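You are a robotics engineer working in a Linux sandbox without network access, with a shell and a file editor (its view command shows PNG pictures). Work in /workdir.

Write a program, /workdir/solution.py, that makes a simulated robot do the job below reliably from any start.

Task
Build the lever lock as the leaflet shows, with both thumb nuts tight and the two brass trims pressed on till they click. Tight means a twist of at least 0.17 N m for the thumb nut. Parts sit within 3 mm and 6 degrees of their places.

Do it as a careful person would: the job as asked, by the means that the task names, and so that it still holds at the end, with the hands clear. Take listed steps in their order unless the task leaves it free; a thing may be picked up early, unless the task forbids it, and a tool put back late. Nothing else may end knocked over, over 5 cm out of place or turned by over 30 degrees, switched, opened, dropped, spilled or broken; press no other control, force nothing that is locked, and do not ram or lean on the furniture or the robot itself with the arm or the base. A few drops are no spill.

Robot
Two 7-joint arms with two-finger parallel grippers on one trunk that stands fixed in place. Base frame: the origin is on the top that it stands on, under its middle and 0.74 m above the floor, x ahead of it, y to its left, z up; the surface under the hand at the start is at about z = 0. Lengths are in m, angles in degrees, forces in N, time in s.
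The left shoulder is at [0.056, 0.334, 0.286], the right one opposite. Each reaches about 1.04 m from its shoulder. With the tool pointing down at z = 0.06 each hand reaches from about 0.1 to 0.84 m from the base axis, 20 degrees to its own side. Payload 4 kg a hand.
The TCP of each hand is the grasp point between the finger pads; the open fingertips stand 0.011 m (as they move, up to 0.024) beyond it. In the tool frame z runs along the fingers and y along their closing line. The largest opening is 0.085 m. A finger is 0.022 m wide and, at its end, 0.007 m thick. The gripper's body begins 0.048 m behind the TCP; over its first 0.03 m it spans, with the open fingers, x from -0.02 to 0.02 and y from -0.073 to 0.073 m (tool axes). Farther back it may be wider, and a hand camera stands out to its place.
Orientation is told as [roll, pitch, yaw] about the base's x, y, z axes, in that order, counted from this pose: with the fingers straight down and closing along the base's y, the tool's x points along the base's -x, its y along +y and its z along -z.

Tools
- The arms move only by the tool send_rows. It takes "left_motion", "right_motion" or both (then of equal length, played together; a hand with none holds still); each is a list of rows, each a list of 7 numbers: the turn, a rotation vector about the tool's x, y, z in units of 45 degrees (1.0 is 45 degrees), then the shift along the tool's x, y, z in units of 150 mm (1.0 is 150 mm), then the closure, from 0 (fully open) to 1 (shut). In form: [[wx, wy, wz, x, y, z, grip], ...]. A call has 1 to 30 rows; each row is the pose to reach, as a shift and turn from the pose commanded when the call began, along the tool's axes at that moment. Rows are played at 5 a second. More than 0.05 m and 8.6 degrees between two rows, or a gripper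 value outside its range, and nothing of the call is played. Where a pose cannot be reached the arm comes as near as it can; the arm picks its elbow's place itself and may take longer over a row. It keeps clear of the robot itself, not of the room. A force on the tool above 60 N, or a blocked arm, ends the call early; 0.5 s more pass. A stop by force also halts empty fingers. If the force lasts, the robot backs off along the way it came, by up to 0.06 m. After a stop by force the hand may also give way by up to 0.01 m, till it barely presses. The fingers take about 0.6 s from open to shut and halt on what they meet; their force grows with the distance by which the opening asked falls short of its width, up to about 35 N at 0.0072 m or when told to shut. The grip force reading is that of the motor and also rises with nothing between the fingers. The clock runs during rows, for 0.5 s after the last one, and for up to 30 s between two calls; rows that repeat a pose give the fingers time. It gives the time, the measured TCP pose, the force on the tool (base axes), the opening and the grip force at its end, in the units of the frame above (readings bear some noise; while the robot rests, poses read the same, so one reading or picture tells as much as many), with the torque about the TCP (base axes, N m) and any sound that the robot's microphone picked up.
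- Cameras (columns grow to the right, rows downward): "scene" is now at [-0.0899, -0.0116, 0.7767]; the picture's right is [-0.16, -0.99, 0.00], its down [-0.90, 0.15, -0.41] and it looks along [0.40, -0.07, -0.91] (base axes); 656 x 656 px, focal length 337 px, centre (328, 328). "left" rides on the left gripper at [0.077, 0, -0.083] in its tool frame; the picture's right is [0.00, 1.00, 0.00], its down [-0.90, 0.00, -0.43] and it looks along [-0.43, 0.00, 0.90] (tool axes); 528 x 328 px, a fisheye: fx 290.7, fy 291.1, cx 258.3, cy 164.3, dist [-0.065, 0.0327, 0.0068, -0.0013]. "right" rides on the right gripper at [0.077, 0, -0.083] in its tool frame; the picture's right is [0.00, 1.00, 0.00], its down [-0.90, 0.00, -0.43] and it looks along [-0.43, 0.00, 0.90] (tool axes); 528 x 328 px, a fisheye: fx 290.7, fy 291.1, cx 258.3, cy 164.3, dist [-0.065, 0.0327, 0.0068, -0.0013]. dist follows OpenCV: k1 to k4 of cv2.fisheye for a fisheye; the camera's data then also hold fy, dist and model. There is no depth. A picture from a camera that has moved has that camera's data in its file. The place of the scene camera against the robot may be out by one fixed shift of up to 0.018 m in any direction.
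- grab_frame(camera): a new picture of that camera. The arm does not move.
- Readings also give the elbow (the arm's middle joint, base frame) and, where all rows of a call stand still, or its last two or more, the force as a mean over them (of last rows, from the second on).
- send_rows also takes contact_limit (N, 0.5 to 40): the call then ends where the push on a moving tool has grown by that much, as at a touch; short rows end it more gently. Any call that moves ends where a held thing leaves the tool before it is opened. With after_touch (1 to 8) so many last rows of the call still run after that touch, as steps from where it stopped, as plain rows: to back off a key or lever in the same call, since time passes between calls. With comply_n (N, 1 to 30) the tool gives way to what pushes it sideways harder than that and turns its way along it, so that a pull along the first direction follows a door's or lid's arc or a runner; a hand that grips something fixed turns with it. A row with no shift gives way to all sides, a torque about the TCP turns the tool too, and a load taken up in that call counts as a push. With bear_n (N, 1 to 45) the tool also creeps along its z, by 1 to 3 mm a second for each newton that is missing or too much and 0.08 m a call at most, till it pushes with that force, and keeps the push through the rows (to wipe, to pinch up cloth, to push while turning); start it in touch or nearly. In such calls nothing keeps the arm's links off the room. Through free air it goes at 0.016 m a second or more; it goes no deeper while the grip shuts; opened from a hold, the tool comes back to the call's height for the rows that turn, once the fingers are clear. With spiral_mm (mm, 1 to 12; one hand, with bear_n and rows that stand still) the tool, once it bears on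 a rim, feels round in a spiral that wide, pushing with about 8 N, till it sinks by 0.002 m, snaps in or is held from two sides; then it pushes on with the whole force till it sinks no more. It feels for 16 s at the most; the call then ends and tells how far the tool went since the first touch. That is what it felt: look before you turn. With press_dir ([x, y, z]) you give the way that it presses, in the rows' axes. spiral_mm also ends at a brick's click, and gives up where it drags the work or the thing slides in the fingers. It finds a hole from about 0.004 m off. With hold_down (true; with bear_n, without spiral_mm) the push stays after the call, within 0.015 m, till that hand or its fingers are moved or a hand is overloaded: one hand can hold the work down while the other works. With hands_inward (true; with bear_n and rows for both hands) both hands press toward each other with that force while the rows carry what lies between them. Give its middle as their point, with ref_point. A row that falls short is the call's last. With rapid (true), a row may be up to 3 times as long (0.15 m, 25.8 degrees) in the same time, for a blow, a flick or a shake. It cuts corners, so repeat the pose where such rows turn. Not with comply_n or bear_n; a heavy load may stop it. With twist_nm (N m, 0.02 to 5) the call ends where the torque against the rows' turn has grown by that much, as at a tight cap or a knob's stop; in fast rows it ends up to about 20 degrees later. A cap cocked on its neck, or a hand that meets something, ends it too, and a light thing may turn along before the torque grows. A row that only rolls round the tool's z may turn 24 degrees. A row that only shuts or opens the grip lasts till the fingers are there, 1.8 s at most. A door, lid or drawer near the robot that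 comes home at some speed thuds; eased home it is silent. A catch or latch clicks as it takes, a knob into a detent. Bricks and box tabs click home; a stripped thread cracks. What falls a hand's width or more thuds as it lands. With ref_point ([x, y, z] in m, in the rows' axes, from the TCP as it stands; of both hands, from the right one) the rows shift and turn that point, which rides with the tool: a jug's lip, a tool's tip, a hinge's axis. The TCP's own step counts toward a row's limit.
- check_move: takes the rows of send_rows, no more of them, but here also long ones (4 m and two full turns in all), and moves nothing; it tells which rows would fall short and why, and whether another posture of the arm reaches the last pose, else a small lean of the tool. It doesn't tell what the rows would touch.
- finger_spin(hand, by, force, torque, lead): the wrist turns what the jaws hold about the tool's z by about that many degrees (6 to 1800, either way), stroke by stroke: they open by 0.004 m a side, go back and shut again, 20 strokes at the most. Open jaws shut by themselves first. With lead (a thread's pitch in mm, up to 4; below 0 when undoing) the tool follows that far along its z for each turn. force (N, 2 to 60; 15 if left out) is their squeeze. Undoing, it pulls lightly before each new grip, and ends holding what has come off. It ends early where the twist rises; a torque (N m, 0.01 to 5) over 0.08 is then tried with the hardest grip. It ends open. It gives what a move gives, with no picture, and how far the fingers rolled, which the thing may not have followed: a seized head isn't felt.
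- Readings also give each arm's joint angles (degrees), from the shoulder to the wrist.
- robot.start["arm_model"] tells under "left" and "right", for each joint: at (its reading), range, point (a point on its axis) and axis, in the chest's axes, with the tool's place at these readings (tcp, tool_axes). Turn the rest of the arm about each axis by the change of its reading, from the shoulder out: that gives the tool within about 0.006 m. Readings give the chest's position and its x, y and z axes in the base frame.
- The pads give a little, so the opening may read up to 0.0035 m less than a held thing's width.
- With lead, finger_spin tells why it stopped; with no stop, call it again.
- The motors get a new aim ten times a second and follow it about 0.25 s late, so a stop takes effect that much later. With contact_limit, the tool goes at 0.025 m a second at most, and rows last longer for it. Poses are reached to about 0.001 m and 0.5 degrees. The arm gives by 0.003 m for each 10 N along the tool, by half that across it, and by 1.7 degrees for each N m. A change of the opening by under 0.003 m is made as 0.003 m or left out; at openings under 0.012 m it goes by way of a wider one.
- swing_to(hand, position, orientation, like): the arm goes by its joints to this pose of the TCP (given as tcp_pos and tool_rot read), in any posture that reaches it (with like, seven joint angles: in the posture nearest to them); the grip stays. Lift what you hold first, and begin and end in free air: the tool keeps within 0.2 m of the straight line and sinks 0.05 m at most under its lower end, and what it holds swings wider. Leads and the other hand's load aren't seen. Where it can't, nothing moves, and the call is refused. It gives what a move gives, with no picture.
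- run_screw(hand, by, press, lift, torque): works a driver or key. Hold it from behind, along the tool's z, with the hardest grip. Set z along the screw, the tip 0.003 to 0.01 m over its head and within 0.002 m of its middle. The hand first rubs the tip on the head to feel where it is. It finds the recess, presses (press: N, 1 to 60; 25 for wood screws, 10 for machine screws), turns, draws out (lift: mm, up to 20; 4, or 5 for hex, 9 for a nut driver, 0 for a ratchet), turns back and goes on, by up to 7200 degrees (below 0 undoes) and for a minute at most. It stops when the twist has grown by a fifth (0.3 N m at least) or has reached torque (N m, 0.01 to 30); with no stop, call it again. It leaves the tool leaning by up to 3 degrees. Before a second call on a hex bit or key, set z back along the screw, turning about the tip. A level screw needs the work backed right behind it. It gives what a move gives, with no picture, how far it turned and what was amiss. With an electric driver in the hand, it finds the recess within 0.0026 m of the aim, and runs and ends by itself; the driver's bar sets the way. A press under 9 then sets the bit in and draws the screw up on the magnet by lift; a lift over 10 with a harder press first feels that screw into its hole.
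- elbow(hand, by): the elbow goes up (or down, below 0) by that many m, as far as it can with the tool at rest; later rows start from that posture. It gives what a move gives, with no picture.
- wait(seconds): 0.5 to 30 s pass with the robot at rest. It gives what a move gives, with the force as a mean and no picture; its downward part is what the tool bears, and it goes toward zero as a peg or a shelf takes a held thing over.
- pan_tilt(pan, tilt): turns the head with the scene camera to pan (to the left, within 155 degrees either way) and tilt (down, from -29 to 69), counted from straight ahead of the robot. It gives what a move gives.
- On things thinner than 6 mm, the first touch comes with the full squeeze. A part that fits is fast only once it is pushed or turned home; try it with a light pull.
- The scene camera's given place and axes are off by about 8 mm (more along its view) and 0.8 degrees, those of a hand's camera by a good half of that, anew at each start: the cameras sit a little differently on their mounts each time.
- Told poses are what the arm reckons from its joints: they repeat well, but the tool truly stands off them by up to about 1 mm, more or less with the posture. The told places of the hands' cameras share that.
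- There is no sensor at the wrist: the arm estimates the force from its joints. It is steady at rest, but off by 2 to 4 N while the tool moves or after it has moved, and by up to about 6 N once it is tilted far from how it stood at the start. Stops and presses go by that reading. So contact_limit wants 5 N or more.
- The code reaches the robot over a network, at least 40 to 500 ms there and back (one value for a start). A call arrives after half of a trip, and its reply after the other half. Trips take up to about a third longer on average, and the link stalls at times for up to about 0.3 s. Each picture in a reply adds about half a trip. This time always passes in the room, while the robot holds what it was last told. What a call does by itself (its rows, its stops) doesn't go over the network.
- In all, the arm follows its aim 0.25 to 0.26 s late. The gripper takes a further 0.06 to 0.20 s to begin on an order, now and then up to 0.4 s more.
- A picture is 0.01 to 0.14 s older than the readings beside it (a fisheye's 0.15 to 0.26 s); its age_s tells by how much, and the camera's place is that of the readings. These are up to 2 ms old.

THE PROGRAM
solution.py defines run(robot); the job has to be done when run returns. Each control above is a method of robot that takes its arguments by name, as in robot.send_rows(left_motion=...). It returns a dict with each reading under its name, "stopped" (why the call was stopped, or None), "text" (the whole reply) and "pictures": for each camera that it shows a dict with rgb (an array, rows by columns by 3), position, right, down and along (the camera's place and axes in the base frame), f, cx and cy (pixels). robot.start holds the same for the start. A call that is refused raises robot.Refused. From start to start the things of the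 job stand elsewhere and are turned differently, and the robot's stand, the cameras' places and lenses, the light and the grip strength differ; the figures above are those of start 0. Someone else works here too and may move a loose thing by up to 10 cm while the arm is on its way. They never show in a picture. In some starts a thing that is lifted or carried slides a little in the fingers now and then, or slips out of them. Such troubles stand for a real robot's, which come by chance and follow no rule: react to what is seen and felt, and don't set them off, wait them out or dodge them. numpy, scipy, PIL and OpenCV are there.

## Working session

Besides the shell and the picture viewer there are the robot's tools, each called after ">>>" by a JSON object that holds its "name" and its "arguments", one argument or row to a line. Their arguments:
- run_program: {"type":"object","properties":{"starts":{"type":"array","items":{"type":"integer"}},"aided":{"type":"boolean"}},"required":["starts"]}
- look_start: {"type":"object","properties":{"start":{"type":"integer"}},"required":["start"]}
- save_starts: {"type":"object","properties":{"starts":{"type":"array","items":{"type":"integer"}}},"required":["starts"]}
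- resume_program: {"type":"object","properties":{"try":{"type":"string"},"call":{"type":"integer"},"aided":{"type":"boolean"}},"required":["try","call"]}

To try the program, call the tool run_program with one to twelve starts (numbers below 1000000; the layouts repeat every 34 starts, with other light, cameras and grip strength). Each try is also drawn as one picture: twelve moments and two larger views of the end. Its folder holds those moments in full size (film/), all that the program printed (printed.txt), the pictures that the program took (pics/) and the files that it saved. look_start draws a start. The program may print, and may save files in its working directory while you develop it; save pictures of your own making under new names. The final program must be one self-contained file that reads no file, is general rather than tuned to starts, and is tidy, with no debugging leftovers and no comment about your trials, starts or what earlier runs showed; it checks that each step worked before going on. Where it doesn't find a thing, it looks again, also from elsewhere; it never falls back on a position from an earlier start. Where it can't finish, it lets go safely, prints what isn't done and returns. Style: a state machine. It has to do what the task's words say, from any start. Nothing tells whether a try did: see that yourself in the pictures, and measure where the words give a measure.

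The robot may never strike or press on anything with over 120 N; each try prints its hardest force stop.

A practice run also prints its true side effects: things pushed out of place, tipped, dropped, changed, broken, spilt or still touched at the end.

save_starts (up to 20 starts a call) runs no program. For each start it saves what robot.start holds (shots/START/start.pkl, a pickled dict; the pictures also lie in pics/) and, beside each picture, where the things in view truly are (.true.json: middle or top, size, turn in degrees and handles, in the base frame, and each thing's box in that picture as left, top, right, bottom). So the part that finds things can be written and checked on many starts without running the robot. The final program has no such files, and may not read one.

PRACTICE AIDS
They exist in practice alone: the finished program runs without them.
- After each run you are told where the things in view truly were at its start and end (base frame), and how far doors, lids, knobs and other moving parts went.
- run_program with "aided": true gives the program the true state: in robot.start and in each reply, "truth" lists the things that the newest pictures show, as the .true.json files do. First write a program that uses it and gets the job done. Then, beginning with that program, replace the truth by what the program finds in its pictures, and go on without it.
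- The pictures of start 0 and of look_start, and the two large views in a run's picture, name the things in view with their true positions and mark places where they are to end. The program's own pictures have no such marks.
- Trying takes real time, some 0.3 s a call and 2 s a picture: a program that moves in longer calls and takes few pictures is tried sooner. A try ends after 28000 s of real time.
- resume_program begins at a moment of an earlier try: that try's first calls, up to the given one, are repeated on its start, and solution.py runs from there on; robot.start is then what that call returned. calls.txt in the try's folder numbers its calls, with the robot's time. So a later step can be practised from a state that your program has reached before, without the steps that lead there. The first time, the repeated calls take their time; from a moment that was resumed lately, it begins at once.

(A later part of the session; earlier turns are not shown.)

```bash
cd /workdir && cat src/70_planning.py src/65_views.py
```

```text
# ----------------------------------------------------------------------------------------------
# Choosing how to hold a part so that it can be both taken and put in its place
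# ----------------------------------------------------------------------------------------------

# Ways to hold a part, as arrays: the tool's poses in the part's axes, the part's widths and the costs.
Holds = collections.namedtuple("Holds", "tools widths costs")
Stand = collections.namedtuple("Stand", "cost tool opening pose")
Plan = collections.namedtuple("Plan", "cost part arm held width take put final")

LEANS = [0, *(sign * lean for lean in (5, 10, 15, 20, *range(28, 180, 8)) for sign in (1, -1))]
STEEPEST = 60.5
STROKE, POKE = 96, 13


def holds_from(rows):
    return Holds(*map(np.array, zip(*rows)))


@functools.cache
def holds_of(kind, rescue=False):
    """All ways to hold the part; those that have less of it between the pads cost more."""
    rows = []
    for grip, side, lean in itertools.product([*kind.grips, *kind.rescue * rescue], (-90, 90)[:1 + kind.turns % 2], LEANS):
        closing = turn(y=90) if grip.yaw is None else turn(z=grip.yaw)
        tool = shift(*grip.point) @ closing @ tool_at((0, 0, 0), side, lean)
        for (rank, share), across in itertools.product(enumerate((1, 0.78, 0.57, 0.42, 0.25)), (0, 4, -4, 7.5, -7.5)):
            if grip.depth * share > 2:
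                rows.append((tool @ shift(across, 0, grip.depth * share - tip_depth(grip.width)), grip.width,
                             grip.cost + 0.6 * rank + abs(across) / 5 + 4 * (kind is KNOB and lean < -10)))
    return holds_from(rows)


def way_out(tool):
    """The steepest direction in which the pads slide off what they hold."""
    return unit(UP - tool[:3, 1] * tool[2, 1])


def swung(start, end, most=180.0):
    """The shortest turn from one direction toward another, by `most` degrees at the most."""
    return turn(*unit(np.cross(start, end)) * np.clip(np.degrees(np.arccos(np.clip(start @ end, -1, 1))), 0, max(most, 0)))


def load_of(kind, held):
    """Balls round a part that is held in this pose of the tool's axes."""
    box = np.array(list(itertools.product(*np.linspace(kind.shape.points.min(0), kind.shape.points.max(0), 3).T)))
    return np.c_[apply(held, box), np.full(len(box), 4)]


def good_rests(kind):
    """The attitudes on the bench from which a part is easily taken to its place."""
    return np.array([rest @ twin for rest in kind.rests[:None if kind in (KEY, KNOB) else 1] for twin in kind.twins])


def strokes(nut, tool):
    """The poses between which the tool turns to run the nut down."""
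    return [about(nut, share * STROKE) @ tool for share in (-0.5, 0, 0.5)]


class Site:
    """A pose at which a part is to be taken or put, among the things round it.

    At its `seat` in the lock a steep slant costs more, and a nut needs room for the hand's strokes.
    Only the holds with the indices `among` are thought of. In a tight spot the fingers may come down `askew`,
    opened wider, and turn the part by that angle as they shut. Their closing line may slope by the sine `roll`.
    Tool poses near the `failed` ones cost more."""

    def __init__(self, room, kind, pose, things, holds, failed, seat=False, among=slice(None), askew=0, roll=0.6):
        self.room, self.kind, self.pose, self.holds, self.failed, self.seat = room, kind, pose, holds, failed, seat
        self.around, self.owns = Relief(apply(pose, kind.middle), things), {}
        self.wider, pose = round(26 * np.tan(np.radians(abs(askew)))), about(pose @ shift(*kind.middle), askew) @ pose
        self.poses, self.known, self.unreached = pose @ np.array(kind.twins), {}, set()
        slants = np.full((len(holds.costs), len(self.poses)), np.inf)
        if not askew or self.around.headroom(apply(pose, 0.8 * kind.shape.points + 0.2 * kind.middle)) > 0:
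            slants[among] = self._slants(self.poses @ holds.tools[among, None], holds.widths[among, None] + self.wider, roll)
        self.costs = slants / 12 + (np.maximum(slants - 20, 0) / 6 if seat else 0) + np.sqrt(abs(askew)) / 2
        self.floors = self.costs.min(1)
        self.fingers = functools.cache(self._fingers)

    def _own_room(self, points, way=UP):
        """How far the points could go on against this direction before one of them meets the part itself."""
        key = tuple(np.round(way * 30))
        if key not in self.owns:
            frame = shift(z=300) @ swung(way, UP) @ shift(*-apply(self.pose, self.kind.middle))
            self.owns[key] = frame, Relief(frame[:3, 3] * 0, [(self.kind.shape, frame @ self.pose)])
        frame, relief = self.owns[key]
        return relief.headroom(apply(frame, points))

    def _slants(self, tools, widths, roll):
        """How much each of these tool poses slants, the closing line's slope counted in; infinite where it is of no use."""
        slants, slopes = np.degrees(np.arccos(np.clip(-tools[..., 2, 2], -1, 1))), np.abs(tools[..., 2, 1])
        usable = (slants <= STEEPEST) & (slopes < roll)
        for width in np.unique(widths):
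            some = usable & (widths == width)
            points = hand_corners(width + 1.5) @ tools[some][:, :3, :3].transpose(0, 2, 1) + tools[some][:, None, :3, 3]
            usable[some] = (self.around.headroom(points) > 0) & ((self._own_room(points) > 0) | (slopes[some] > 0.03))
        return np.where(usable, slants + 20 * slopes, np.inf)

    def _fingers(self, hold, twin):
        """The cost of the cramped room that the fingers have here, and how far to open them; None if they have none."""
        tool, width = self.poses[twin] @ self.holds.tools[hold], self.holds.widths[hold] + self.wider
        way = way_out(tool)
        if self._own_room(apply(tool, hand_points(width + 1.5)), way) < 0:
            return None
        for cost, spare, margin in ((0, 10, 3), (0.3, 6, 2.5), (0.8, 4.5, 1.5), (1.6, 4, 0.5), (3, 3, 0), (6, 1, 0)):
            points = apply(tool, hand_points(width - self.wider, width + spare))
            swept = points + np.arange(0, 61 if way[2] < 0.999 else 1, 10)[:, None, None] * way
            if self.around.headroom(swept, margin).min() > 0.4 and self._own_room(points[-2 * len(FINGER_BODY.points):], way) > 0:
                if self.room.clearance(points[::7]) > margin:
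                    cost += sum(3 for old in self.failed if np.all(apart(old, tool) < (8, 12)))
                    return cost, max(width + max(spare, 3), 12.5)
        return None

    def reached(self, arm, stand):
        """Whether the arm can come down to this stand."""
        tool = stand.tool
        attitude = arm.side, *np.round(tool[:3, :3] * 20).ravel()
        if attitude not in self.unreached:
            turns = strokes(stand.pose, tool) if self.seat and self.kind is NUT else []
            if self.room.stance(arm.limb, [raised(tool, load_of(self.kind, inverse(tool) @ stand.pose)), tool, *turns]):
                return True
        self.unreached.add(attitude)
        return False

    def stand(self, arm, hold):
        """The best way for this arm to stand here with the hold of this index; None if there is none."""
        if (arm.side, hold) not in self.known:
            options = []
            for twin in np.flatnonzero(np.isfinite(self.costs[hold])):
                tool = self.poses[twin] @ self.holds.tools[hold]
                bend = arm.limb.bend(tool)
                room = self.fingers(hold, twin) if 22 < bend < 146 else None
                if room:
                    roll = abs(arm.limb.sketch(tool)[6])
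                    ease = max(0, 45 - bend) / 15 + max(0, bend - 135) / 10 + roll / 400 + max(0, roll - 150) / 8
                    ease += max(0, 280 - length(tool[:2, 3] - arm.limb.shoulder[:2] * (1, -1))) / 100
                    options.append(Stand(room[0] + ease + self.costs[hold, twin], tool, room[1], self.poses[twin]))
            options.sort(key=lambda option: option.cost)
            self.known[arm.side, hold] = next((option for option in options if self.reached(arm, option)), None)
        return self.known[arm.side, hold]

    def handy(self, arms):
        """Indices of the best holds that can be used here, one for each arm and attitude of the tool."""
        found = {}
        for hold in np.argsort(self.holds.costs + self.floors)[:np.isfinite(self.floors).sum()]:
            for arm in arms:
                attitude = arm.side, *np.round(self.holds.tools[hold, :3, :3], 2).ravel()
                if len(found.setdefault(attitude, [])) < 8 and self.stand(arm, hold):
                    found[attitude].append(hold)
        return np.unique([hold for holds in found.values() for hold in holds]).astype(int)


def best_plan(arms, part, here, there, limit=np.inf):
    """The cheapest way under the limit for one arm to bring the part from one site to the other, or None."""
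    best, holds = None, here.holds
    floors = holds.costs + here.floors + there.floors
    for hold in np.argsort(floors):
        if floors[hold] >= limit:
            break
        for arm in arms:
            put = there.stand(arm, hold)
            take = put and here.stand(arm, hold)
            if take and holds.costs[hold] + take.cost + put.cost < limit:
                limit = holds.costs[hold] + take.cost + put.cost
                best = Plan(limit, part, arm, inverse(holds.tools[hold]), holds.widths[hold], take, put, there.seat)
    return best


class Planner:
    def __init__(self, bench):
        self.bench, self.failed = bench, []

    def site(self, part, pose, holds=None, **options):
        return Site(self.bench.room, part.kind, pose, self.bench.things(part), holds or holds_of(part.kind), self.failed, **options)

    def free_spots(self, part):
        """Places on the bench where the part can be set down, those with most room and nearest the case first."""
        spots = apply(self.bench.case, grid(range(-400, 341, 30), range(-280, 181, 30), 0))
        things = [apply(self.bench.case, CASE.points[::5]), *(other.points for other in self.bench.loose if other is not part)]
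        room = self.bench.room
        gaps = np.min([cdist(spots[:, :2], np.concatenate(things)[:, :2]).min(1), room.workplace(spots),
                       room.robot(spots + 100 * UP) - 40], 0) - part.kind.radius
        covered = np.any([Delaunay(points[:, :2]).find_simplex(spots[:, :2]) >= 0 for points in things], 0)
        costs = length(spots - self.bench.case[:3, 3]) - 5 * np.minimum(gaps, 50)
        return spaced((spots[index] for index in np.argsort(costs) if gaps[index] > 12 and not covered[index]), 80)

    def stops(self, part, spot):
        """The poses in which the part can rest at this spot."""
        return [planar(*spot, yaw) @ rest for rest in part.kind.rests
                for yaw in range(0, 360 // (part.kind.turns if abs(rest[2, 2]) > 0.99 else 1), 45)]

    def plan(self, arms, parts, goal):
        """How to bring one of the parts to the goal, or else to a stop on the way; None if there is no way."""
        first = parts[0]
        if first.strayed and first.kind not in (KEY, KNOB) and first.kind.tilt(first.pose) > 12:
            return self.rescue(arms, first)
        there = self.site(first, goal, seat=True)
        best = self._cheapest(arms, [(part, self.site(part, part.pose)) for part in parts], there)
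        if not best or best.take.opening < best.width + 3.5:
            skews = [(part, self.site(part, part.pose, askew=askew)) for askew in (12, -12, 24, -24, 36, -36)
                     for part in parts if part.kind.turns < ROUND or 10 < tilt_of(part.pose) < 170]
            best = self._cheapest(arms, skews, there, best)
        return best or self.rescue(arms, first)

    def _cheapest(self, arms, heres, there, best=None):
        for part, here in heres:
            best = best_plan(arms, part, here, there, best.cost if best else np.inf) or best
        if best and (best.cost < 10 or len(heres) > 2):
            return best
        puts, limit = there.handy(arms), best.cost - 3 if best else np.inf
        for part, here in heres:
            takes = here.handy(arms)
            for count, spot in enumerate(self.free_spots(part)[:8] if len(takes) and len(puts) else []):
                if best and count > 2 - len(heres):
                    break
                for stop in self.stops(part, spot):
                    second = best_plan(arms, part, self.site(part, stop, among=puts), there, limit)
                    first = second and best_plan(arms, part, here, self.site(part, stop, among=takes), limit - second.cost)
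                    if first:
                        best, limit = first, first.cost + second.cost - 1
        return best

    def stand(self, plan, pose, **options):
        """The stand for the plan's arm and hold with the part in this pose; None if there is none."""
        holds = holds_from([(inverse(plan.held), plan.width, 0)])
        return self.site(plan.part, pose, holds, **options).stand(plan.arm, 0)

    def rescue(self, arms, part):
        """How to take a part that lies badly and to let it go at a free spot, as near to upright as can be; or None."""
        holds, takes = holds_of(part.kind, rescue=True), []
        slants = np.degrees(np.arccos(np.clip((holds.tools[:, :3, 2] @ -good_rests(part.kind)[:, 2, :3].T).max(1), -1, 1)))
        costs = holds.costs + slants / 12 + np.maximum(slants - 50, 0) / 5 + 3 * np.abs(holds.tools[:, 2, 1])
        for askew in (0, 15, -15, 30, -30):
            here, limit = self.site(part, part.pose, holds, askew=askew), min((take.cost for take in takes), default=np.inf)
            for hold in np.argsort(costs + here.floors):
                if costs[hold] + here.floors[hold] >= limit + 1:
                    break
                for arm in arms:
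                    if take := here.stand(arm, hold):
                        limit = min(limit, costs[hold] + take.cost)
                        takes.append(Plan(costs[hold] + take.cost, part, arm, inverse(holds.tools[hold]), holds.widths[hold],
                                          take, None, False))
        return next(filter(None, map(self.way_down, sorted(takes, key=lambda take: take.cost)[:6])), None)

    def way_down(self, plan):
        """The plan changed so that it lets the held part go on the bench, tilted if need be; None if that cannot be done."""
        kind, pointing = plan.part.kind, plan.held[2, :3]
        rest = min(good_rests(kind), key=lambda rest: rest[2, :3] @ pointing)
        pointing, spots = rest[:3, :3] @ pointing, self.free_spots(plan.part)[:8]
        for slant, fall in (55, 6), (45, 6), (55, 15), (45, 15), (35, 15), (20, 40):
            pose = kind.resting(swung(pointing, -UP, np.degrees(np.arccos(np.clip(-pointing[2], -1, 1))) - slant) @ rest)
            lift = max(0.0, 0.6 - apply(pose @ inverse(plan.held), hand_points(plan.width, plan.width + 10))[:, 2].min())
            for spot in spots if lift < fall else []:
                stands = [self.stand(plan, planar(*spot[:2], lift, yaw) @ pose, roll=0.85) for yaw in range(0, 360, 45)]
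                if any(stands):
                    return plan._replace(put=min(filter(None, stands), key=lambda stand: stand.cost), final=False)
        return None

    def pokes(self, arms, part):
        """Arms and tool poses that have both fingertips on a fitted part, beside its hole; the best first."""
        top = *part.kind.middle[:2], part.kind.shape.high[2] + 1
        holds = holds_from([(tool_at(top, yaw, lean) @ shift(-11 * np.sign(lean), 0, -tip_depth(POKE)), POKE, 0)
                            for yaw in range(0, 360 // part.kind.turns, 30) for lean in LEANS[:11]])
        site = self.site(part, part.pose, holds)
        options = [(stand.cost + rank - tilt_of(stand.tool) / 4, arm, stand.tool) for rank, arm in enumerate(arms)
                   for hold in range(len(holds.costs)) if (stand := site.stand(arm, hold))]
        if not options:
            raise NoWay("no hand gets there to press")
        return [option[1:] for option in sorted(options, key=lambda option: option[0])]


# ----------------------------------------------------------------------------------------------
# Choosing views of the bench
# ----------------------------------------------------------------------------------------------

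class Lookout:
    def __init__(self, cell):
        self.cell, self.clear, self.sight, self.screens = cell, {}, None, ()
        for arm in cell.arms:
            lens = arm.lens
            hidden = np.max([lens.silhouette(*finger) for finger in lens.fingers], 0)
            self.clear[arm] = cv2.erode(1 - hidden, np.ones((25, 25), np.uint8), borderValue=0).astype(bool)

    def framed(self, arm, tool, spots):
        """Which spots lie near enough, well inside the picture and beside the fingers."""
        local, clear = apply(inverse(tool @ arm.mount), spots), self.clear[arm]
        pixels = np.clip(arm.lens.pixels(local).astype(int), 0, np.array(clear.shape[::-1]) - 1)
        return clear[pixels[:, 1], pixels[:, 0]] & (length(local) < self.sight)

    def shown(self, arm, tool, joints, spots):
        """Which of those are hidden neither by the robot nor by a leaflet or the screens."""
        shown = self.framed(arm, tool, spots)
        balls = np.r_[arm_balls(arm.limb, joints)[:12], self.cell.other(arm).balls]
        eye = (tool @ arm.mount)[:3, 3]
        shown[shown] = self.cell.room.in_sight(eye, spots[shown], balls) & ~hidden_by(self.screens, spots[shown], eye)
        return shown

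    def views(self, spots, height, avoid=()):
        """Arms and tool poses that show the most spots for the least travel, best first."""
        cells = np.unique(np.round((spots - spots.mean(0))[:, :2] / 90), axis=0) * 90 + spots.mean(0)[:2]
        options = []
        for arm, place, yaw, lean in itertools.product(self.cell.arms, cells, range(0, 360, 30), (-15, 10)):
            ahead = 77 - (height + 83) * np.tan(np.radians(15 + lean))
            tool = tool_at(apply(planar(*place, height, yaw), [ahead, 0, 0]), yaw, lean)
            joints = arm.limb.sketch(tool)
            eye = (tool @ arm.mount)[:3, 3]
            if 22 < joints[3] < 142 and all(length(eye - other) > 70 for other in avoid):
                cost = 1 + np.abs(joints - arm.joints).max() / 120 + 0.2 * (lean > 0)
                options.append((-self.framed(arm, tool, spots).sum() / cost, len(options), cost, arm, tool))
        heapq.heapify(options)
        while options and options[0][0] < 0:
            _, index, cost, arm, tool = heapq.heappop(options)
            if cost is None:
                yield arm, tool
                continue
            path = self.cell.room.stance(arm.limb, [tool], roomy=True)
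            if path:
                crowded = ball_gap(arm_balls(arm.limb, path[0]), self.cell.other(arm).balls) < 35
                count = (self.framed(arm, tool, spots) if crowded else self.shown(arm, tool, path[0], spots)).sum()
                heapq.heappush(options, (-count / (cost + crowded), index, None, arm, tool))

    def look(self, spots, height, avoid=(), sight=450, screens=()):
        """Takes the best picture of the spots from within `sight` of them; gives it with the spots that it shows."""
        self.sight, self.screens = sight, screens
        for arm, tool in itertools.islice(self.views(spots, height, avoid), 12):
            try:
                self.cell.travel(arm, [tool], roomy=True)
            except NoWay:
                continue
            arm.open()
            return arm.look(), self.shown(arm, arm.tool, arm.joints, spots)
        raise NoWay("no camera gets a view of that place")
```

```bash
cd /workdir && cat src/50_limb.py src/60_arm.py
```

```text
# ----------------------------------------------------------------------------------------------
# The arms' kinematics, and routes that keep clear of the workplace and the robot
# ----------------------------------------------------------------------------------------------

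class Trouble(Exception):
    """A step did not go as planned."""


class NoWay(Trouble):
    """No safe motion was found; nothing has been touched."""


class Slipped(Trouble):
    """The part is no longer between the fingers."""


class Stuck(Exception):
    """The job cannot be finished."""


def tool_at(point, yaw, lean=0.0):
    """A tool pose that points down; a positive lean tips the wrist toward the hand's camera."""
    return planar(*point, yaw) @ turn(y=-lean) @ DOWN


def between(start, end, share):
    pose = start @ turn(*rotation_vector(inverse(start) @ end) * share)
    pose[:3, 3] = start[:3, 3] + (end[:3, 3] - start[:3, 3]) * share
    return pose


def zyz(rotation, flipped):
    """Three angles about z, y and z again; `flipped` picks the set whose middle angle is negative."""
    r, sign = rotation, -1 if flipped else 1
    return np.degrees([np.arctan2(sign * r[1, 2], sign * r[0, 2]), sign * np.arccos(np.clip(r[2, 2], -1, 1)),
                       np.arctan2(sign * r[2, 1], -sign * r[2, 0])])


class Limb:
    """One arm's joints, from the model that the robot tells."""

    def __init__(self, model, chest):
        self.points, self.axes = (np.array(model["point"]) + chest) * 1000, unit(np.array(model["axis"]))
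        self.at, self.limit = np.array(model["at"]), np.array(model["range"])[:, 1]
        self.tool = shift(*(np.array(model["tcp"]) + chest) * 1000)
        self.tool[:3, :3] = Rotation.from_matrix(np.array(model["tool_axes"]).T).as_matrix()
        sign = -np.sign(self.axes[0, 2])
        self.signs = np.array([-sign, 1, sign, 1, sign, 1, sign])
        self.shoulder = np.r_[self.points[0, :2], self.points[1, 2]]
        self.upper = abs((self.points[3] - self.points[1]) @ self.axes[2])
        self.fore = abs((self.points[5] - self.points[3]) @ self.axes[4])
        self.hand = abs((self.tool[:3, 3] - self.points[5]) @ self.axes[6])

    def frames(self, joints):
        """Each joint's point and axis, and the tool's pose."""
        motion, points, axes = np.eye(4), [], []
        for point, axis, angle in zip(self.points, self.axes, joints - self.at):
            points.append(apply(motion, point))
            axes.append(motion[:3, :3] @ axis)
            step = turn(*axis * angle)
            step[:3, 3] = point - step[:3, :3] @ point
            motion = motion @ step
        return np.array(points), np.array(axes), motion @ self.tool

    def bearing(self, point):
        return float(np.degrees(np.arctan2(*(point[:2] - self.shoulder[:2])[::-1])))

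    def bend(self, tool):
        """The elbow's angle for this tool pose; 0 or 180 where it is out of reach."""
        span = length(tool[:3, 3] - self.hand * tool[:3, 2] - self.shoulder)
        cosine = (span ** 2 - self.upper ** 2 - self.fore ** 2) / (2 * self.upper * self.fore)
        return float(np.degrees(np.arccos(np.clip(cosine, -1, 1))))

    def sketch(self, tool, swivel=0.0, flipped=False):
        """Rough joint angles for the pose, with the elbow swung aside by `swivel` from straight up."""
        bend = self.bend(tool)
        way = unit(tool[:3, 3] - self.hand * tool[:3, 2] - self.shoulder)
        up = turn(*way * swivel)[:3, :3] @ unit(UP - way * way[2])
        rise = np.arctan2(self.fore * np.sin(np.radians(bend)), self.upper + self.fore * np.cos(np.radians(bend)))
        z, y = np.cos(rise) * way + np.sin(rise) * up, np.cross(up, way)
        upper = np.c_[np.cross(y, z), y, z]
        shoulder = min(zyz(upper, False), zyz(upper, True), key=lambda angles: abs(angles[2]))
        wrist = zyz((upper @ turn(y=bend)[:3, :3]).T @ (tool @ turn(z=180))[:3, :3], flipped)
        return np.r_[shoulder, bend, wrist] * self.signs

    def solve(self, joints, tool):
        """The joint angles next to the given ones that reach the pose."""
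        for _ in range(3):
            points, axes, now = self.frames(joints)
            slopes = np.r_[np.radians(np.cross(axes, now[:3, 3] - points)).T, 5 * axes.T]
            error = np.r_[tool[:3, 3] - now[:3, 3], 5 * rotation_vector(tool @ inverse(now))]
            joints = joints + slopes.T @ np.linalg.solve(slopes @ slopes.T + 0.01 * np.eye(6), error)
        return joints

    def within(self, joints):
        return bool(np.all(np.abs(joints) <= self.limit - 1) and joints[3] >= 10 and abs(joints[5]) >= 8)

    def easy(self, joints):
        """Whether the posture keeps away from the joints' ends and from a straight elbow or wrist."""
        within = np.all(np.abs(joints) <= self.limit - (10, 5, 10, 2.5, 10, 5, 12))
        return bool(within and joints[3] >= 22 and abs(joints[5]) >= 14)


# Balls (x, y, z, radius) round the hand, in the tool's axes; the last five stand for the wide open fingers.
HAND_BALLS = np.array([(0, 0, -260, 48), (0, 0, -210, 45), (0, 0, -160, 43), (0, 0, -115, 42),
                       (58, 22, -155, 30), (58, -22, -155, 30), (80, 0, -100, 22), (-42, 0, -102, 26),
                       (0, 50, -75, 26), (0, -50, -75, 26), (0, 48, -15, 30), (0, -48, -15, 30), (0, 0, 0, 26)])
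TRAVEL_HEIGHT, CARRY_HEIGHT = 110, 30
LEAFLET_FOOT, LEAFLET_SLOPE, LEAFLET_TOP, WALL = 242, np.radians(30), 262, 440


def hand_balls(tool, load=NO_LOAD):
    balls = np.r_[HAND_BALLS, load]
    return np.c_[apply(tool, balls[:, :3]), balls[:, 3]]


def arm_balls(limb, joints, load=NO_LOAD):
    """Balls round the upper arm (the first seven), the forearm (the next five), the hand and its load."""
    points, _, tool = limb.frames(joints)
    return np.r_[np.c_[np.linspace(points[1], points[3], 7), np.full(7, 58)],
                 np.c_[np.linspace(points[3], points[5], 6)[1:], np.full(5, 54)], hand_balls(tool, load)]


def ball_gap(first, second):
    return float((cdist(first[:, :3], second[:, :3]) - first[:, 3:] - second[:, 3]).min())


def raised(tool, load=NO_LOAD, height=TRAVEL_HEIGHT + 4):
    """The pose straight above this one from which hand and load pass over all that lies on the bench."""
    balls = hand_balls(tool, load)
    return shift(z=max(0.0, height - (balls[:, 2] - balls[:, 3]).min())) @ tool


def corner(*gaps):
    """The distance from a corner, given the distances from its faces."""
    return length(np.maximum(np.stack(gaps, -1), 0)) + np.minimum(np.max(gaps, 0), 0)


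class Room:
    """What stands round the case (wall, leaflets, the neighbours' kits) and the robot's fixed parts."""

    def __init__(self, case, limbs):
        self.back = inverse(case)
        self.posts = [((0, 0), 24, 900), ((0, 0), 49, 45), ((0, 0), 36, 100), *((limb.shoulder[:2], 50, 335) for limb in limbs)]

    def workplace(self, points):
        """Each point's distance from the workplace's fixed things."""
        x, y, z = np.moveaxis(apply(self.back, points), -1, 0)
        before = (LEAFLET_FOOT - y) * np.cos(LEAFLET_SLOPE) + z * np.sin(LEAFLET_SLOPE)
        beside = np.min([np.abs(x - 2) - 218, 425 - x, x + 620], 0)
        leaflets = corner(np.maximum(before, z - LEAFLET_TOP), beside)
        return np.min([WALL - y, leaflets, corner(410 - x, z - 50), corner(x + 560, z - 130)], 0)

    def robot(self, points):
        """Each point's distance from the arms' feet and from the trunk with its plate and leaning mast."""
        x, y, z = np.moveaxis(points, -1, 0)
        plate = corner(np.abs(x + 19) - 92, np.abs(y) - 27, np.abs(z - 100) - 7)
        mast = corner(np.hypot(x + 0.28 * (z - 106), y) - 22, 100 - z)
        return np.min([plate, mast, *(corner(length(points[..., :2] - place) - radius, z - top)
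                                      for place, radius, top in self.posts)], 0)

    def clearance(self, points):
        """The least distance of these points from the room and the robot's fixed parts as they rise."""
        points = points + np.array([0, 50, 100])[:, None, None] * UP
        return min(self.workplace(points).min(), self.robot(points).min() - 3)

    def in_sight(self, eye, points, balls):
        """Which points are hidden from the eye neither by the room nor by the robot."""
        rays = np.linspace(points, eye, 30)[1:-5]
        gaps = [self.robot(rays), self.workplace(rays), *(length(rays - ball[:3]) - ball[3] for ball in balls)]
        return np.min(gaps, (0, 1)) > 0

    def gap(self, balls):
        """An arm's least distance from the room, the robot's fixed parts and itself."""
        centres, radii = balls[:, :3], balls[:, 3]
        return min((self.workplace(centres) - radii).min(), (self.robot(centres[3:]) - radii[3:]).min(),
                   ball_gap(balls[:5], balls[12:]))

    def stance(self, limb, tools, roomy=False):
        """Postures along the tool poses, taken one after the other; None if there are no easy, clear ones.

        If `roomy`, there must be space to spare, even for wide open fingers."""
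        gap, balls = (20, slice(None)) if roomy else (4, slice(-5))
        for flipped, swivel in itertools.product((False, True), (0, 12, -12, 25, -25, 40, -40)):
            if not all(limb.easy(limb.sketch(tool, swivel, flipped)) for tool in (tools[-1], tools[0])):
                continue
            path = [limb.solve(limb.sketch(tools[0], swivel, flipped), tools[0])]
            for start, end in zip(tools, tools[1:]):
                path += [limb.solve(path[-1], between(start, end, 0.5))]
                path += [limb.solve(path[-1], end)]
            if all(limb.easy(joints) and self.gap(arm_balls(limb, joints)[balls]) >= gap for joints in path):
                return path
        return None

    def route(self, limb, start, goal, load=NO_LOAD, other=None, effort=2500):
        """Postures to swing through from start to goal, and the balls swept; None if there is no way."""
        def gap(joints):
            balls = arm_balls(limb, joints, load)
            return min(self.gap(balls), np.inf if other is None else ball_gap(balls, other) - 20,
                       (balls[:, 2] - balls[:, 3]).min() - TRAVEL_HEIGHT + 20)

        def leg(a, b):
            return np.linspace(a, b, int(np.abs(b - a).max() / 5) + 3)

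        def clear(a, b, least=10):
            return all(gap(joints) >= min(least, *(ends + length(joints - [start, goal]) / 4)) for joints in leg(a, b)[::-1])

        ends = np.array([gap(start), gap(goal)]) - 2
        plain = (way for way in self._detours(limb, start, goal, (200, 340, 480)) if all(clear(*ab, 15) for ab in zip(way, way[1:])))
        way = next(plain, None) or self._explore(limb, start, goal, clear, effort)
        if way is None:
            return None
        return ([joints for ab in zip(way, way[1:]) for joints in self._hops(limb, *ab)],
                np.concatenate([arm_balls(limb, joints, load) for ab in zip(way, way[1:]) for joints in leg(*ab)]))

    @staticmethod
    def _explore(limb, start, goal, clear, effort):
        """A way of clear legs, found by growing a tree of postures from each end; None if the trees do not meet."""
        random, trees = np.random.default_rng(), ([[start]], [[goal]])
        for count in range(effort):
            point = limb.shoulder + apply(turn(z=random.uniform(0, 360)), random.uniform((80, 0, -130), (480, 0, 280)))
            aim = limb.sketch(tool_at(point, *random.uniform((0, -30), (360, 30))), random.uniform(-50, 50), count % 5 == 0)
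            branch = min(trees[count % 2], key=lambda branch: length(branch[-1] - aim))
            step = branch[-1] + (aim - branch[-1]) * min(1, random.uniform(15, 90) / length(aim - branch[-1]))
            if limb.within(step) and clear(branch[-1], step):
                trees[count % 2].append([*branch, step])
                rest = min(trees[1 - count % 2], key=lambda branch: length(branch[-1] - step))
                if clear(rest[-1], step):
                    left, way = [*branch, step, *rest[::-1]][::-1 if count % 2 else 1], [start]
                    while len(left) > 1:
                        left = left[next((k for k in range(len(left) - 1, 1, -1) if clear(left[0], left[k])), 1):]
                        way.append(left[0])
                    return way
        return None

    def skim(self, limb, start, goal, load, points, relief):
        """Postures a short way apart that take these points of hand and load just over the relief, from above the
        start to above the goal, and the balls swept; None if there is no such way."""
        def gap(joints):
            return min(self.gap(arm_balls(limb, joints, load)[:-len(load) - 5]),
                       8 + self.clearance(apply(limb.frames(joints)[2], points[::9])))

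        ends = [gap(joints) - 2 for joints in (start, goal)]
        steepest = max(180 - tilt_of(limb.frames(joints)[2]) for joints in (start, goal)) + 12
        for way in self._detours(limb, start, goal, (90,)):
            legs = [np.linspace(a, b, 4 * int(self._stride(limb, a, b) / 45 + 1) + 1)[1:] for a, b in zip(way, way[1:])]
            path = np.concatenate([[start], *legs])
            tools = np.array([limb.frames(joints)[2] for joints in path])
            if max(180 - tilt_of(tool) for tool in tools) > steepest:
                continue
            swept = points @ tools[:, :3, :3].transpose(0, 2, 1) + tools[:, None, :3, 3]
            heights = tools[:, 2, 3] + np.maximum(CARRY_HEIGHT - swept[..., 2].min(1), 10 - relief.headroom(swept, 12))
            stops = [limb.solve(path[k], shift(z=heights[max(k - 4, 0):k + 5].max() - tools[k, 2, 3]) @ tools[k])
                     for k in range(0, len(path), 4)]
            if all(limb.within(joints) and gap(joints) >= min(15, *np.add(ends, length(joints - [stops[0], stops[-1]]) / 3))
                   for joints in stops):
                return stops, np.concatenate([arm_balls(limb, joints, load) for joints in stops])
        return None

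    @staticmethod
    def _stride(limb, start, goal):
        """About how many mm the hand and its load travel in a swing."""
        tools = [limb.frames(joints)[2] for joints in np.linspace(start, goal, 5)]
        return sum(apart(a, b) @ (1, 1.3) for a, b in zip(tools, tools[1:]))

    @staticmethod
    def tucked(limb, joints, radius, height):
        """The posture with the hand upright at this radius and height, facing the way that these joints do."""
        bearing = np.radians(limb.bearing(limb.frames(joints)[0][5]))
        point = [*limb.shoulder[:2] + radius * np.array([np.cos(bearing), np.sin(bearing)]), height]
        return np.r_[limb.sketch(tool_at(point, 0))[:6], joints[6]]

    def _detours(self, limb, start, goal, heights):
        """Sequences of postures from start to goal, the shortest first."""
        ways = [[start, goal]]
        radii = [length(limb.frames(joints)[0][5, :2] - limb.shoulder[:2]) for joints in (start, goal)]
        for radius, height in itertools.product((None, 420, 300, 220, 170, 130), heights):
            a, b = (self.tucked(limb, joints, radius or min(own, 620), height) for joints, own in zip((start, goal), radii))
            ways += [start, (a + b) / 2, goal], [start, a, goal], [start, b, goal], [start, a, b, goal]
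        return sorted((way for way in ways if all(map(limb.within, way[1:-1]))),
                      key=lambda way: np.abs(np.diff(way, axis=0)).max(1).sum())

    def _hops(self, limb, start, goal):
        """Splits a swing until the tool keeps near the straight line in each part, but not where the wrist is straight."""
        a, b, c = (limb.frames(joints)[2][:3, 3] for joints in np.linspace(start, goal, 3))
        if length(b - (a + c) / 2) < 120 and b[2] > min(a[2], c[2]) - 25:
            return [goal]
        middle = max((start + (goal - start) * share for share in (0.5, 0.35, 0.65)), key=lambda joints: min(abs(joints[5]), 14))
        return self._hops(limb, start, middle) + self._hops(limb, middle, goal)


# ----------------------------------------------------------------------------------------------
# The robot's controls
# ----------------------------------------------------------------------------------------------

class Arm:
    def __init__(self, cell, side):
        self.cell, self.side = cell, side
        self.limb = Limb(cell.reading["arm_model"][side], np.array(cell.reading["chest position"]))
        self.aim, self.asked_opening = self.tool, WIDE
        self.mount, self.frames = CAMERA_MOUNT, []
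        self.load, self.gripped = NO_LOAD, None
        self.lens = self.picture(cell.reading["pictures"][side])

    def read(self, name):
        return np.array(self.cell.reading[f"{self.side}_{name}"], float)

    @property
    def tool(self):
        pose = shift(*self.read("tcp_pos") * 1000)
        pose[:3, :3] = Rotation.from_euler("xyz", self.read("tool_rot"), degrees=True).as_matrix()
        return pose @ DOWN

    @property
    def opening(self):
        return float(self.read("width")) * 1000

    @property
    def joints(self):
        return self.read("joint angles")

    @property
    def twist(self):
        """The torque round the upright on the hand, in N m: the mean of its reading and of what the arm's give tells."""
        return (self.read("wrist_torque")[2] + yaw_of(self.tool @ inverse(self.aim)) / 1.7) / 2

    @property
    def balls(self):
        return arm_balls(self.limb, self.joints, self.load)

    def play(self, poses, opening=None, **options):
        """Plays one row for each pose, with one opening or one for each; tells why the call was stopped, if it was."""
        openings = np.broadcast_to(self.asked_opening if opening is None else opening, len(poses))
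        self.asked_opening = float(openings[-1])
        steps = [inverse(self.aim) @ pose for pose in poses]
        rows = np.c_[[rotation_vector(step) / 45 for step in steps], [step[:3, 3] / 150 for step in steps],
                     np.clip(1 - openings / WIDE, 0, 1)].tolist()
        reply = self.cell.call("send_rows", **{f"{self.side}_motion": rows}, **options)
        astray = length(self.tool[:3, 3] - poses[-1][:3, 3]) > 15
        if reply["stopped"] and "row's line" in reply["stopped"]:
            way = poses[-1][:3, 3] - self.aim[:3, 3]
            self.aim = between(self.aim, poses[-1], (self.tool[:3, 3] - self.aim[:3, 3]) @ way / (way @ way + 1e-9))
        else:
            self.aim = self.tool if reply["stopped"] or astray else poses[-1]
        self.check_grip(reply)
        return reply["stopped"]

    def check_grip(self, reply):
        if self.gripped and ("left the tool" in (reply["stopped"] or "") or self.opening < self.gripped - 3.5):
            self.load, self.gripped = NO_LOAD, None
            raise Slipped(f"it slipped out of the {self.side} hand")

    def move(self, target, opening=None, step=45.0, rest=0, **options):
        """Goes straight to the target, `step` mm a row."""
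        start, change = self.aim, inverse(self.aim) @ target
        count = int(max(length(change[:3, 3]) / step, length(rotation_vector(change)) / 8)) + 1
        poses = [between(start, target, (row + 1) / count) for row in range(count)] + [target] * rest
        for first in range(0, len(poses), 30):
            stopped = self.play(poses[first:first + 30], opening, **options)
            if stopped:
                return stopped
        return None

    def feel(self, target, step=1.2):
        """Goes gently toward the target, until something stops it twice."""
        for _ in range(2):
            if not self.move(target, step=step, contact_limit=6) or length(self.aim[:3, 3] - target[:3, 3]) < 1.5:
                return

    def open(self, opening=WIDE):
        self.load, self.gripped = NO_LOAD, None
        if opening != self.asked_opening:
            self.play([self.aim] * 3, opening)

    def close_on(self, width):
        """Shuts the fingers; tells whether they met something of this width."""
        self.play([self.aim] * 3, 0)
        return self.holds(width)

    def holds(self, width):
        return abs(self.opening - width + 0.5) < 2.5

    def swing(self, joints, tool=None):
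        """Goes by the joints to this posture; a short swing that is refused is made in rows."""
        tool = self.limb.frames(joints)[2] if tool is None else tool
        angles = Rotation.from_matrix((tool @ DOWN)[:3, :3]).as_euler("xyz", degrees=True)
        try:
            reply = self.cell.call("swing_to", hand=self.side, position=(tool[:3, 3] / 1000).tolist(),
                                   orientation=angles.tolist(), like=joints.tolist())
        except NoWay:
            if np.abs(joints - self.joints).max() > 25:
                raise
            stopped = self.move(tool, step=15, contact_limit=15)
        else:
            stopped = reply["stopped"]
            self.aim = self.tool if stopped else tool
            self.check_grip(reply)
        if stopped or length(self.tool[:3, 3] - tool[:3, 3]) > 15:
            raise Trouble(f"the {self.side} arm was stopped on its way")

    def rise(self):
        above = raised(self.aim, self.load)
        if above[2, 3] > self.aim[2, 3] + 3:
            self.move(above, step=25)

    def picture(self, frame):
        """The frame as a picture from this hand; the first ones with open fingers also place the camera."""
        if self.opening > WIDE - 0.6 and len(self.frames) < 8:
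            mount, worth = measure_mount([*self.frames, frame], self.mount if self.frames else None)
            if worth > 0.62:
                self.mount, self.frames = mount, [*self.frames, frame]
        picture = Picture(frame, self.side, self.tool, self.opening)
        picture.pose = self.tool @ self.mount
        return picture

    def look(self):
        time.sleep(0.3)
        picture = self.picture(self.cell.call("grab_frame", camera=self.side)["pictures"][self.side])
        picture.balls = np.r_[self.balls[:12], self.cell.other(self).balls]
        return picture


class Cell:
    """The robot with both arms, in its room."""

    def __init__(self, robot):
        self.robot, self.reading = robot, robot.start
        self.arms = [Arm(self, side) for side in ("left", "right")]
        self.room, self.sounds = None, []

    def call(self, name, **arguments):
        try:
            reply = getattr(self.robot, name)(**arguments)
        except self.robot.Refused as refusal:
            raise NoWay(f"{name} was refused: {refusal}") from None
        if "left_tcp_pos" in reply:
            self.reading = reply
        self.sounds += [line[6:].strip() for line in reply["text"].splitlines() if line.startswith("heard:")]
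        return reply

    def other(self, arm):
        return self.arms[arm is self.arms[0]]

    def travel(self, arm, tools, roomy=False):
        """Takes the hand to the first pose, in a posture from which it can go straight on to the others."""
        path = self.room.stance(arm.limb, tools, roomy)
        if path is None:
            raise NoWay(f"the {arm.side} hand does not reach there")
        arm.rise()
        route = self.room.route(arm.limb, arm.joints, path[0], arm.load)
        if route is None:
            raise NoWay(f"the {arm.side} hand finds no way there")
        stops, swept = route
        self.make_way(self.other(arm), np.concatenate([swept, *(arm_balls(arm.limb, joints) for joints in path)]))
        for joints in stops[:-1]:
            arm.swing(joints)
        arm.swing(stops[-1], tools[0])

    def passes(self, arm, tool):
        """Whether the arm can go straight to this pose from where it is, clear of the room and the other arm."""
        joints = arm.joints
        for share in np.linspace(0.2, 1, 5):
            joints = arm.limb.solve(joints, between(arm.aim, tool, share))
            balls = arm_balls(arm.limb, joints, arm.load)
            if not arm.limb.easy(joints) or min(self.room.gap(balls), ball_gap(balls, self.other(arm).balls) - 15) < 8:
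                return False
        return True

    def bring(self, arm, tools, points, things):
        """Like `travel`, for a hand whose load, with these points, is to stay low over the things on the bench."""
        path = self.room.stance(arm.limb, tools)
        ends = np.array([arm.aim[:3, 3], tools[0][:3, 3]])
        relief = Relief(ends.mean(0), things, length(ends[1] - ends[0]) / 2 + 350)
        route = path and self.room.skim(arm.limb, arm.joints, path[0], arm.load, points, relief)
        if not route:
            note("high carry")
            return self.travel(arm, [raised(tools[0], arm.load), *tools])
        stops, swept = route
        self.make_way(self.other(arm), np.concatenate([swept, *(arm_balls(arm.limb, joints) for joints in path)]))
        arm.move(shift(z=max(0, arm.limb.frames(stops[0])[2][2, 3] - arm.aim[2, 3])) @ arm.aim, step=8)
        for joints in stops[1:]:
            arm.swing(joints)

    def make_way(self, arm, swept):
        """Parks the arm clear of the swept balls, if it is among them."""
        enough = min(35, ball_gap(arm.balls[:1], swept) - 8)
        if ball_gap(arm.balls, swept) > enough:
            return
        arm.rise()
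        spots = []
        for bearing, radius, height in itertools.product(range(-160, 161, 16), (130, 200, 300, 420, 560), (340, 480)):
            joints = self.room.tucked(arm.limb, np.r_[bearing, 20, 0, 90, 0, 70, arm.joints[6]], radius, height)
            balls = arm_balls(arm.limb, joints, arm.load)
            gap = ball_gap(balls, swept)
            if gap > enough and self.room.gap(balls) > 20 and arm.limb.within(joints):
                behind = any(self.room.gap(arm_balls(arm.limb, share)) < 0 for share in np.linspace(joints, [0, *joints[1:]], 12))
                spots.append((np.abs(joints - arm.joints).max() - 0.4 * min(gap, 250) + 150 * behind, joints))
        spots = [joints for _, joints in sorted(spots, key=lambda spot: spot[0])]
        for joints, effort in (*zip(spots[:20], itertools.repeat(0)), *zip(spots[:9:4], itertools.repeat(1000))):
            route = self.room.route(arm.limb, arm.joints, joints, arm.load, self.other(arm).balls, effort)
            if route:
                for stop in route[0]:
                    arm.swing(stop)
                return
        raise NoWay(f"the {arm.side} arm cannot make way")

    def stand_back(self, point):
        """Takes each arm away from the point and from the other arm, as far as that can be done."""
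        for arm in self.arms:
            with contextlib.suppress(NoWay):
                self.make_way(arm, np.r_[[[*point, 200]], self.other(arm).balls[4:] + (0, 0, 0, 60)])
```

```bash
cd /workdir && cat dev/r_dev.py && cat dev/r_drop.py | head -90 && cat l.sh dev/stats.py
```

```text
# ---- development harness ----
import pickle, glob, os, json, traceback
np.set_printoptions(precision=2,suppress=True,linewidth=200)
_G=dict(n=0,calls=0,pic=0,job=None,state='')
_KINDS={K.name:K for K in [s[0] for s in STEPS]+BOARDS}
def _fmt(a):
    if isinstance(a,(float,np.floating)): return '%.2f'%a
    if isinstance(a,np.ndarray): return '['+' '.join('%.2f'%x for x in a.ravel())+']'
    return str(a)
def note(*a):
    with open('log.txt','a') as f: f.write('%d %.0fs '%(_G['calls'],_G.get('t',0))+' '.join(map(_fmt,a))+'\n')
def show(pic,items,s=3):
    im=cv2.resize(np.ascontiguousarray(pic.rgb[:,:,::-1]),None,fx=s,fy=s,interpolation=cv2.INTER_CUBIC)
    for k,(sh,T) in enumerate(items):
        idx,_=pic.visible(sh,T,[o for o in items if o[0] is not sh])
        for q in pic.project(apply(T,sh.points[idx]))*s+(s-1)/2:
            cv2.circle(im,tuple(np.round(q*16).astype(int)),9,[(0,255,0),(255,0,255),(0,0,255),(255,255,0)][k%4],-1,cv2.LINE_AA,4)
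    cv2.imwrite('o%03d_%s.jpg'%(_G['pic'],_G['state']),cv2.rotate(im,cv2.ROTATE_180),[1,88])
class _P(pickle.Pickler):
    def persistent_id(self,o):
        if isinstance(o,Kind): return ('K',o.name)
        if o is _G['robot']: return ('R',)
        if isinstance(o,type) and globals().get(o.__name__) is o and o.__module__==Job.__module__: return ('T',o.__name__)
        if isinstance(o,Shape):
            for k,v in globals().items():
                if v is o: return ('T',k)
            for k,v in _KINDS.items():
                if v.shape is o: return ('S',k)
    def reducer_override(self,o):
        if isinstance(o,Picture):
            d={k:v for k,v in vars(o).items() if k in('camera','tool','opening','fingers','rgb','focal','centre','fisheye','told','pose','balls')}
            d['tints']={}
            return object.__new__,(Picture,),d
        return NotImplemented
class _U(pickle.Unpickler):
    def persistent_load(self,p):
        return _KINDS[p[1]] if p[0]=='K' else _G['robot'] if p[0]=='R' else _KINDS[p[1]].shape if p[0]=='S' else globals()[p[1]]
Picture.image=functools.cached_property(lambda s:s.rgb.astype(np.float32)); Picture.image.__set_name__(Picture,'image')
def _dump(o,f):
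    with open(f,'wb') as h: _P(h).dump(o)
def _load(f):
    with open(f,'rb') as h: return _U(h).load()
_call=Cell.call
def _logged(self,name,**k):
    try: r=_call(self,name,**k)
    except NoWay as e: note('REFUSED',name,e,{a:np.round(b,3).tolist() if a!='hand' else b for a,b in k.items() if 'motion' not in a}); raise
    finally: _G['calls']+=1
    _G['t']=r.get('time_s',_G.get('t',0)); _G['last']=r
    extra=[l for l in r.get('text','').split('\n') if not l.startswith(('left','right','time_s','chest','head pan','taken','stopped','strokes','fingers rolled'))]
    if r.get('stopped') and 'as much as was asked' not in r['stopped'] or extra: note('!!',name,r.get('stopped'),extra)
    with open('text.txt','a') as f: f.write('#%d %s %s\n%s\n'%(_G['calls'],name,{a:b for a,b in k.items() if 'motion' not in a},r.get('text','')))
    return r
Cell.call=_logged
_play=Arm.play
def _played(self,poses,*a,**k):
    r=_play(self,poses,*a,**k)
    with open('aims.txt','a') as f: f.write(json.dumps([_G['calls'],self.side,bool(r),poses[-1].tolist(),self.tool.tolist(),self.joints.tolist(),self.read('ft_force').tolist()])+'\n')
    return r
Arm.play=_played
_look=Arm.look
def _saved(self):
    p=_look(self); _G['pic']+=1; _dump(p,'p%03d_%s.pkl'%(_G['pic'],_G['state'])); return p
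Arm.look=_saved
def _key(r): return '%.4f_%.4f_%.1f'%(sum(r['left_tcp_pos']),sum(r['right_tcp_pos']),r['time_s'])
def _hook(job,state):
    _G['state']=state.__name__; _G['job']=job
    if _G.get('last') and job.bench:
        keep=job.cell.reading; job.cell.reading={k:v for k,v in keep.items() if k not in('pictures','truth')}
        os.makedirs('st',exist_ok=True); f='st/%s.pkl'%_key(keep)
        if not os.path.exists(f): _dump((job,state.__name__,_G['calls'],_G['pic']),f)
        job.cell.reading=keep
    note('>>',state.__name__,len(job.bench.fitted) if job.bench else '')
def _wrap(name):
    f=getattr(Job,name)
    @functools.wraps(f)
    def g(self,*a):
        if _G.get('depth'): return f(self,*a)
        _hook(self,g); t0=time.process_time(); _G['depth']=1
        try:
            if STOP(self,name): return None
            return f(self,*a)
        except (Trouble,Stuck) as e: note('TROUBLE',name,e); raise
        finally:
            _G['depth']=0
            if time.process_time()-t0>8: note('cpu',time.process_time()-t0)
    setattr(Job,name,g)
def STOP(job,name): return False
_run=run
def run(robot):
    _G['robot']=robot
    for n in STATES: _wrap(n)
    try:
        if robot.start['time_s']>0.5:
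            num=lambda k:np.array(list(map(float,k.split('_'))))*(100,100,1)
            f=min(sorted(glob.glob('/workdir/runs/*_%s/st/*.pkl'%os.getcwd().split('_')[-1]),reverse=True),key=lambda f:round(length(num(os.path.basename(f)[:-4])-num(_key(robot.start))),1))
            note('key',_key(robot.start))
            job,name,_G['calls'],_G['pic']=_load(f); job.cell.reading=robot.start; note('resumed',f)
            job.run(RESUME(job,name))
        else: _run(robot)
    except Exception: note(traceback.format_exc()); print(traceback.format_exc()[-600:])
def RESUME(job,name): return getattr(job,name)
STATES='find_case survey seek choose approach grasp gauge carry align insert screw press release inspect note_done recover set_down give_up finish'.split()


def _viewing(job):
    arm, cell = job.arm, job.cell
    other = cell.other(arm); s = 1 if arm.side == 'left' else -1
    def facing(p, sign, roll):
        return shift(*p) @ turn(x=-90 * sign) @ turn(z=roll)
    def go(a, tools):
        for t in tools:
            try:
                cell.travel(a, [t]); return True
            except NoWay as e: note('noway', e)
    x = 380
    go(arm, [planar(x, s * 260, 330, yaw) @ DOWN for yaw in (0, 180)])
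    if not go(other, [facing((x, -s * 70, 300), s, r) for r in (-90 * s, 90 * s, 0, 180)]): return
    other.open()
    tips = other.aim
    for k, tools in enumerate(([planar(x, s * 70, 350, yaw) @ DOWN for yaw in (0, 180)], [planar(x, s * 70, 350, yaw) @ DOWN for yaw in (90, -90)],
                               [facing((x, s * 110, 300), -s, r) for r in (90 * s, -90 * s, 0, 180)])):
        if go(arm, tools):
            p = other.look(); _dump((p, arm.tool @ job.plan.held, job.kind.name), 'view_%s_%d.pkl' % (job.kind.name.replace(' ', ''), k))

def _experiment(robot):
    start = int(os.getcwd().split('start')[-1]); rng = np.random.default_rng(start)
    job = Job(robot); _G['job'] = job
    state = job.find_case
    while state != job.choose: state = state()
    bench = job.bench
    view = start in (28,)
    order = ([KEY, NUT, OVAL_TRIM, ROUND_TRIM, FOLLOWER, KNOB] if view else
             [LEVERS[0], KEY, NUT, BARREL, LEVERS[1], FOLLOWER, SNIB, LEVERS[2], OVAL_TRIM, LATCH, SLEEVE, LEVERS[3], KNOB, DEAD_BOLT, ROUND_TRIM, SPRING, LEVERS[4], NUT, COVER])
    places = dict(STEPS); done = []
    for n, kind in enumerate(order):
        Job.step = property(lambda self: (kind, places[kind]))
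        job.tries.clear(); job.lost = None
        try:
            state = job.choose
            while state != job.carry: state = state()
            arm = job.arm
            if view: _viewing(job)
            where = 'bench' if view else ('here', 'case', 'bench')[(n + start) % 3] if kind not in LEVERS + [KEY] else ('here', 'case', 'here')[(n + start) % 3]
            spot = {'here': job.part.middle + np.r_[rng.normal(0, 8, 2), 0], 'bench': job.planner.free_spots(job.part)[0],
                    'case': apply(bench.case, [rng.uniform(-60, 60), rng.uniform(-45, 45), 0])}[where]
            for _ in range(30):
                tool = planar(*spot[:2], 0, rng.uniform(-180, 180) if where != 'here' else 0) @ turn(*rng.normal(0, 14, 2), 0) @ shift(*-job.plan.take.tool[:3, 3]) @ job.plan.take.tool
                tool = raised(tool, arm.load)
                if job.cell.room.stance(arm.limb, [tool]): break
            job.cell.travel(arm, [tool])
            if where != 'case': arm.move(shift(z=-rng.uniform(10, 45)) @ tool, step=15)
            lost = arm.tool @ job.plan.held
            arm.load, arm.gripped = NO_LOAD, None
            arm.play([arm.aim] * 6, arm.opening + 12)
        except Slipped as e:
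            note('real slip', e); where = 'slip'; lost = job.arm.tool @ job.plan.held
        except (Trouble, Stuck) as e:
            note('skip', kind.name, e)
            if job.arm.gripped: job.arm.open()
            continue
        bench.loose.remove(job.part); job.arm.rise()
        spots = bench.spots(); pics = []; truths = []
        def look(spots, h, avoid=()):
            try: p, _ = job.lookout.look(spots, h, avoid, sight=1.9 * h + 30)
            except NoWay as e: note('no look', e); return
            pics.append(p); truths.append(_G['last'].get('truth'))
        look(spots[length((spots - lost[:3, 3])[:, :2]) < 130], 190)
        names = {LATCH: 'latch bolt', SPRING: 'latch spring', FOLLOWER: 'latch follower', SNIB: 'snib slide', SLEEVE: 'spacer sleeve', COVER: 'clear lock plate', KNOB: 'spindle knob', KEY: 'lever key', ROUND_TRIM: 'rose', OVAL_TRIM: 'shield'}
        name = names.get(kind, kind.name)
        things = truths[0]['things'] if isinstance(truths[0], dict) else truths[0]
        cands = [t for t in things or [] if name in t['name']]
        t = min(cands, key=lambda t: length(np.array(t['centre']) * 1000 - lost[:3, 3]), default=None)
        at = np.array(t['centre']) * 1000 if t else np.r_[lost[:2, 3], 20]
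        note('drop', kind.name, where, 'from', lost[:3, 3], 'moved', length((at - apply(lost, kind.middle))[:2]), t and (t['centre'], t['yaw'], t['tilt']))
        if length(at[:2]) < 1000 and at[2] > -20:
            for k in range(2): look(at + grid((-25, 0, 25), (-25, 0, 25), 0), 130, [p.eye for p in pics[1:]])
        _dump(dict(pics=pics, truths=truths, true=t, kind=kind, lost=lost, where=where, bench=bench), 'drop%02d.pkl' % n)
        if t: bench.refuted.clear()

def run(robot):
    _G['robot'] = robot
    try: _experiment(robot)
    except Exception: note(traceback.format_exc()); print(traceback.format_exc()[-900:])
#!/bin/bash
# l.sh RUN_START [from pattern] [n lines] : condensed log
d=$(ls -d /workdir/runs/${1%_*}*_start${1#*_} | tail -1)
grep -v -e '>>' -e ' ~' -e ' cpu ' $d/log.txt | awk '/ scan /{n++; if(n>3) next} !/ scan /{n=0} {print}' | grep -m1 -A${3:-400} -e "${2:-.}" | cut -c1-${W:-170}
import re,sys,glob,numpy as np
np.set_printoptions(precision=1,suppress=True,linewidth=200)
n=0
for f in sorted(sum([glob.glob(f'/workdir/runs/{r}*/log.txt') for r in sys.argv[1:]],[])):
    name=''
    for l in open(f):
        m=re.search(r' plan (.*?) (left|right) ',l)
        if m: name=m.group(1)
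        v=[np.array(a.split(),float) for a in re.findall(r'\[([-\d. ]+)\]',l)]
        if ' align ' in l and '>>' not in l:
            n+=1
            if np.abs(v[1]).max()>1.5 or np.abs(v[2]).max()>3: print(f.split('/')[-2],name,l.strip()[:130])
        if ' inspect ' in l and '>>' not in l and v:
            w=list(map(float,l.split()[3:6]))
            if np.abs(v[0]).max()>1.3 or np.abs(v[1]).max()>3 or w[1]<0.4 or w[2]<0.45: print(f.split('/')[-2],name,l.strip()[:130])
print(n,'aligns')
```

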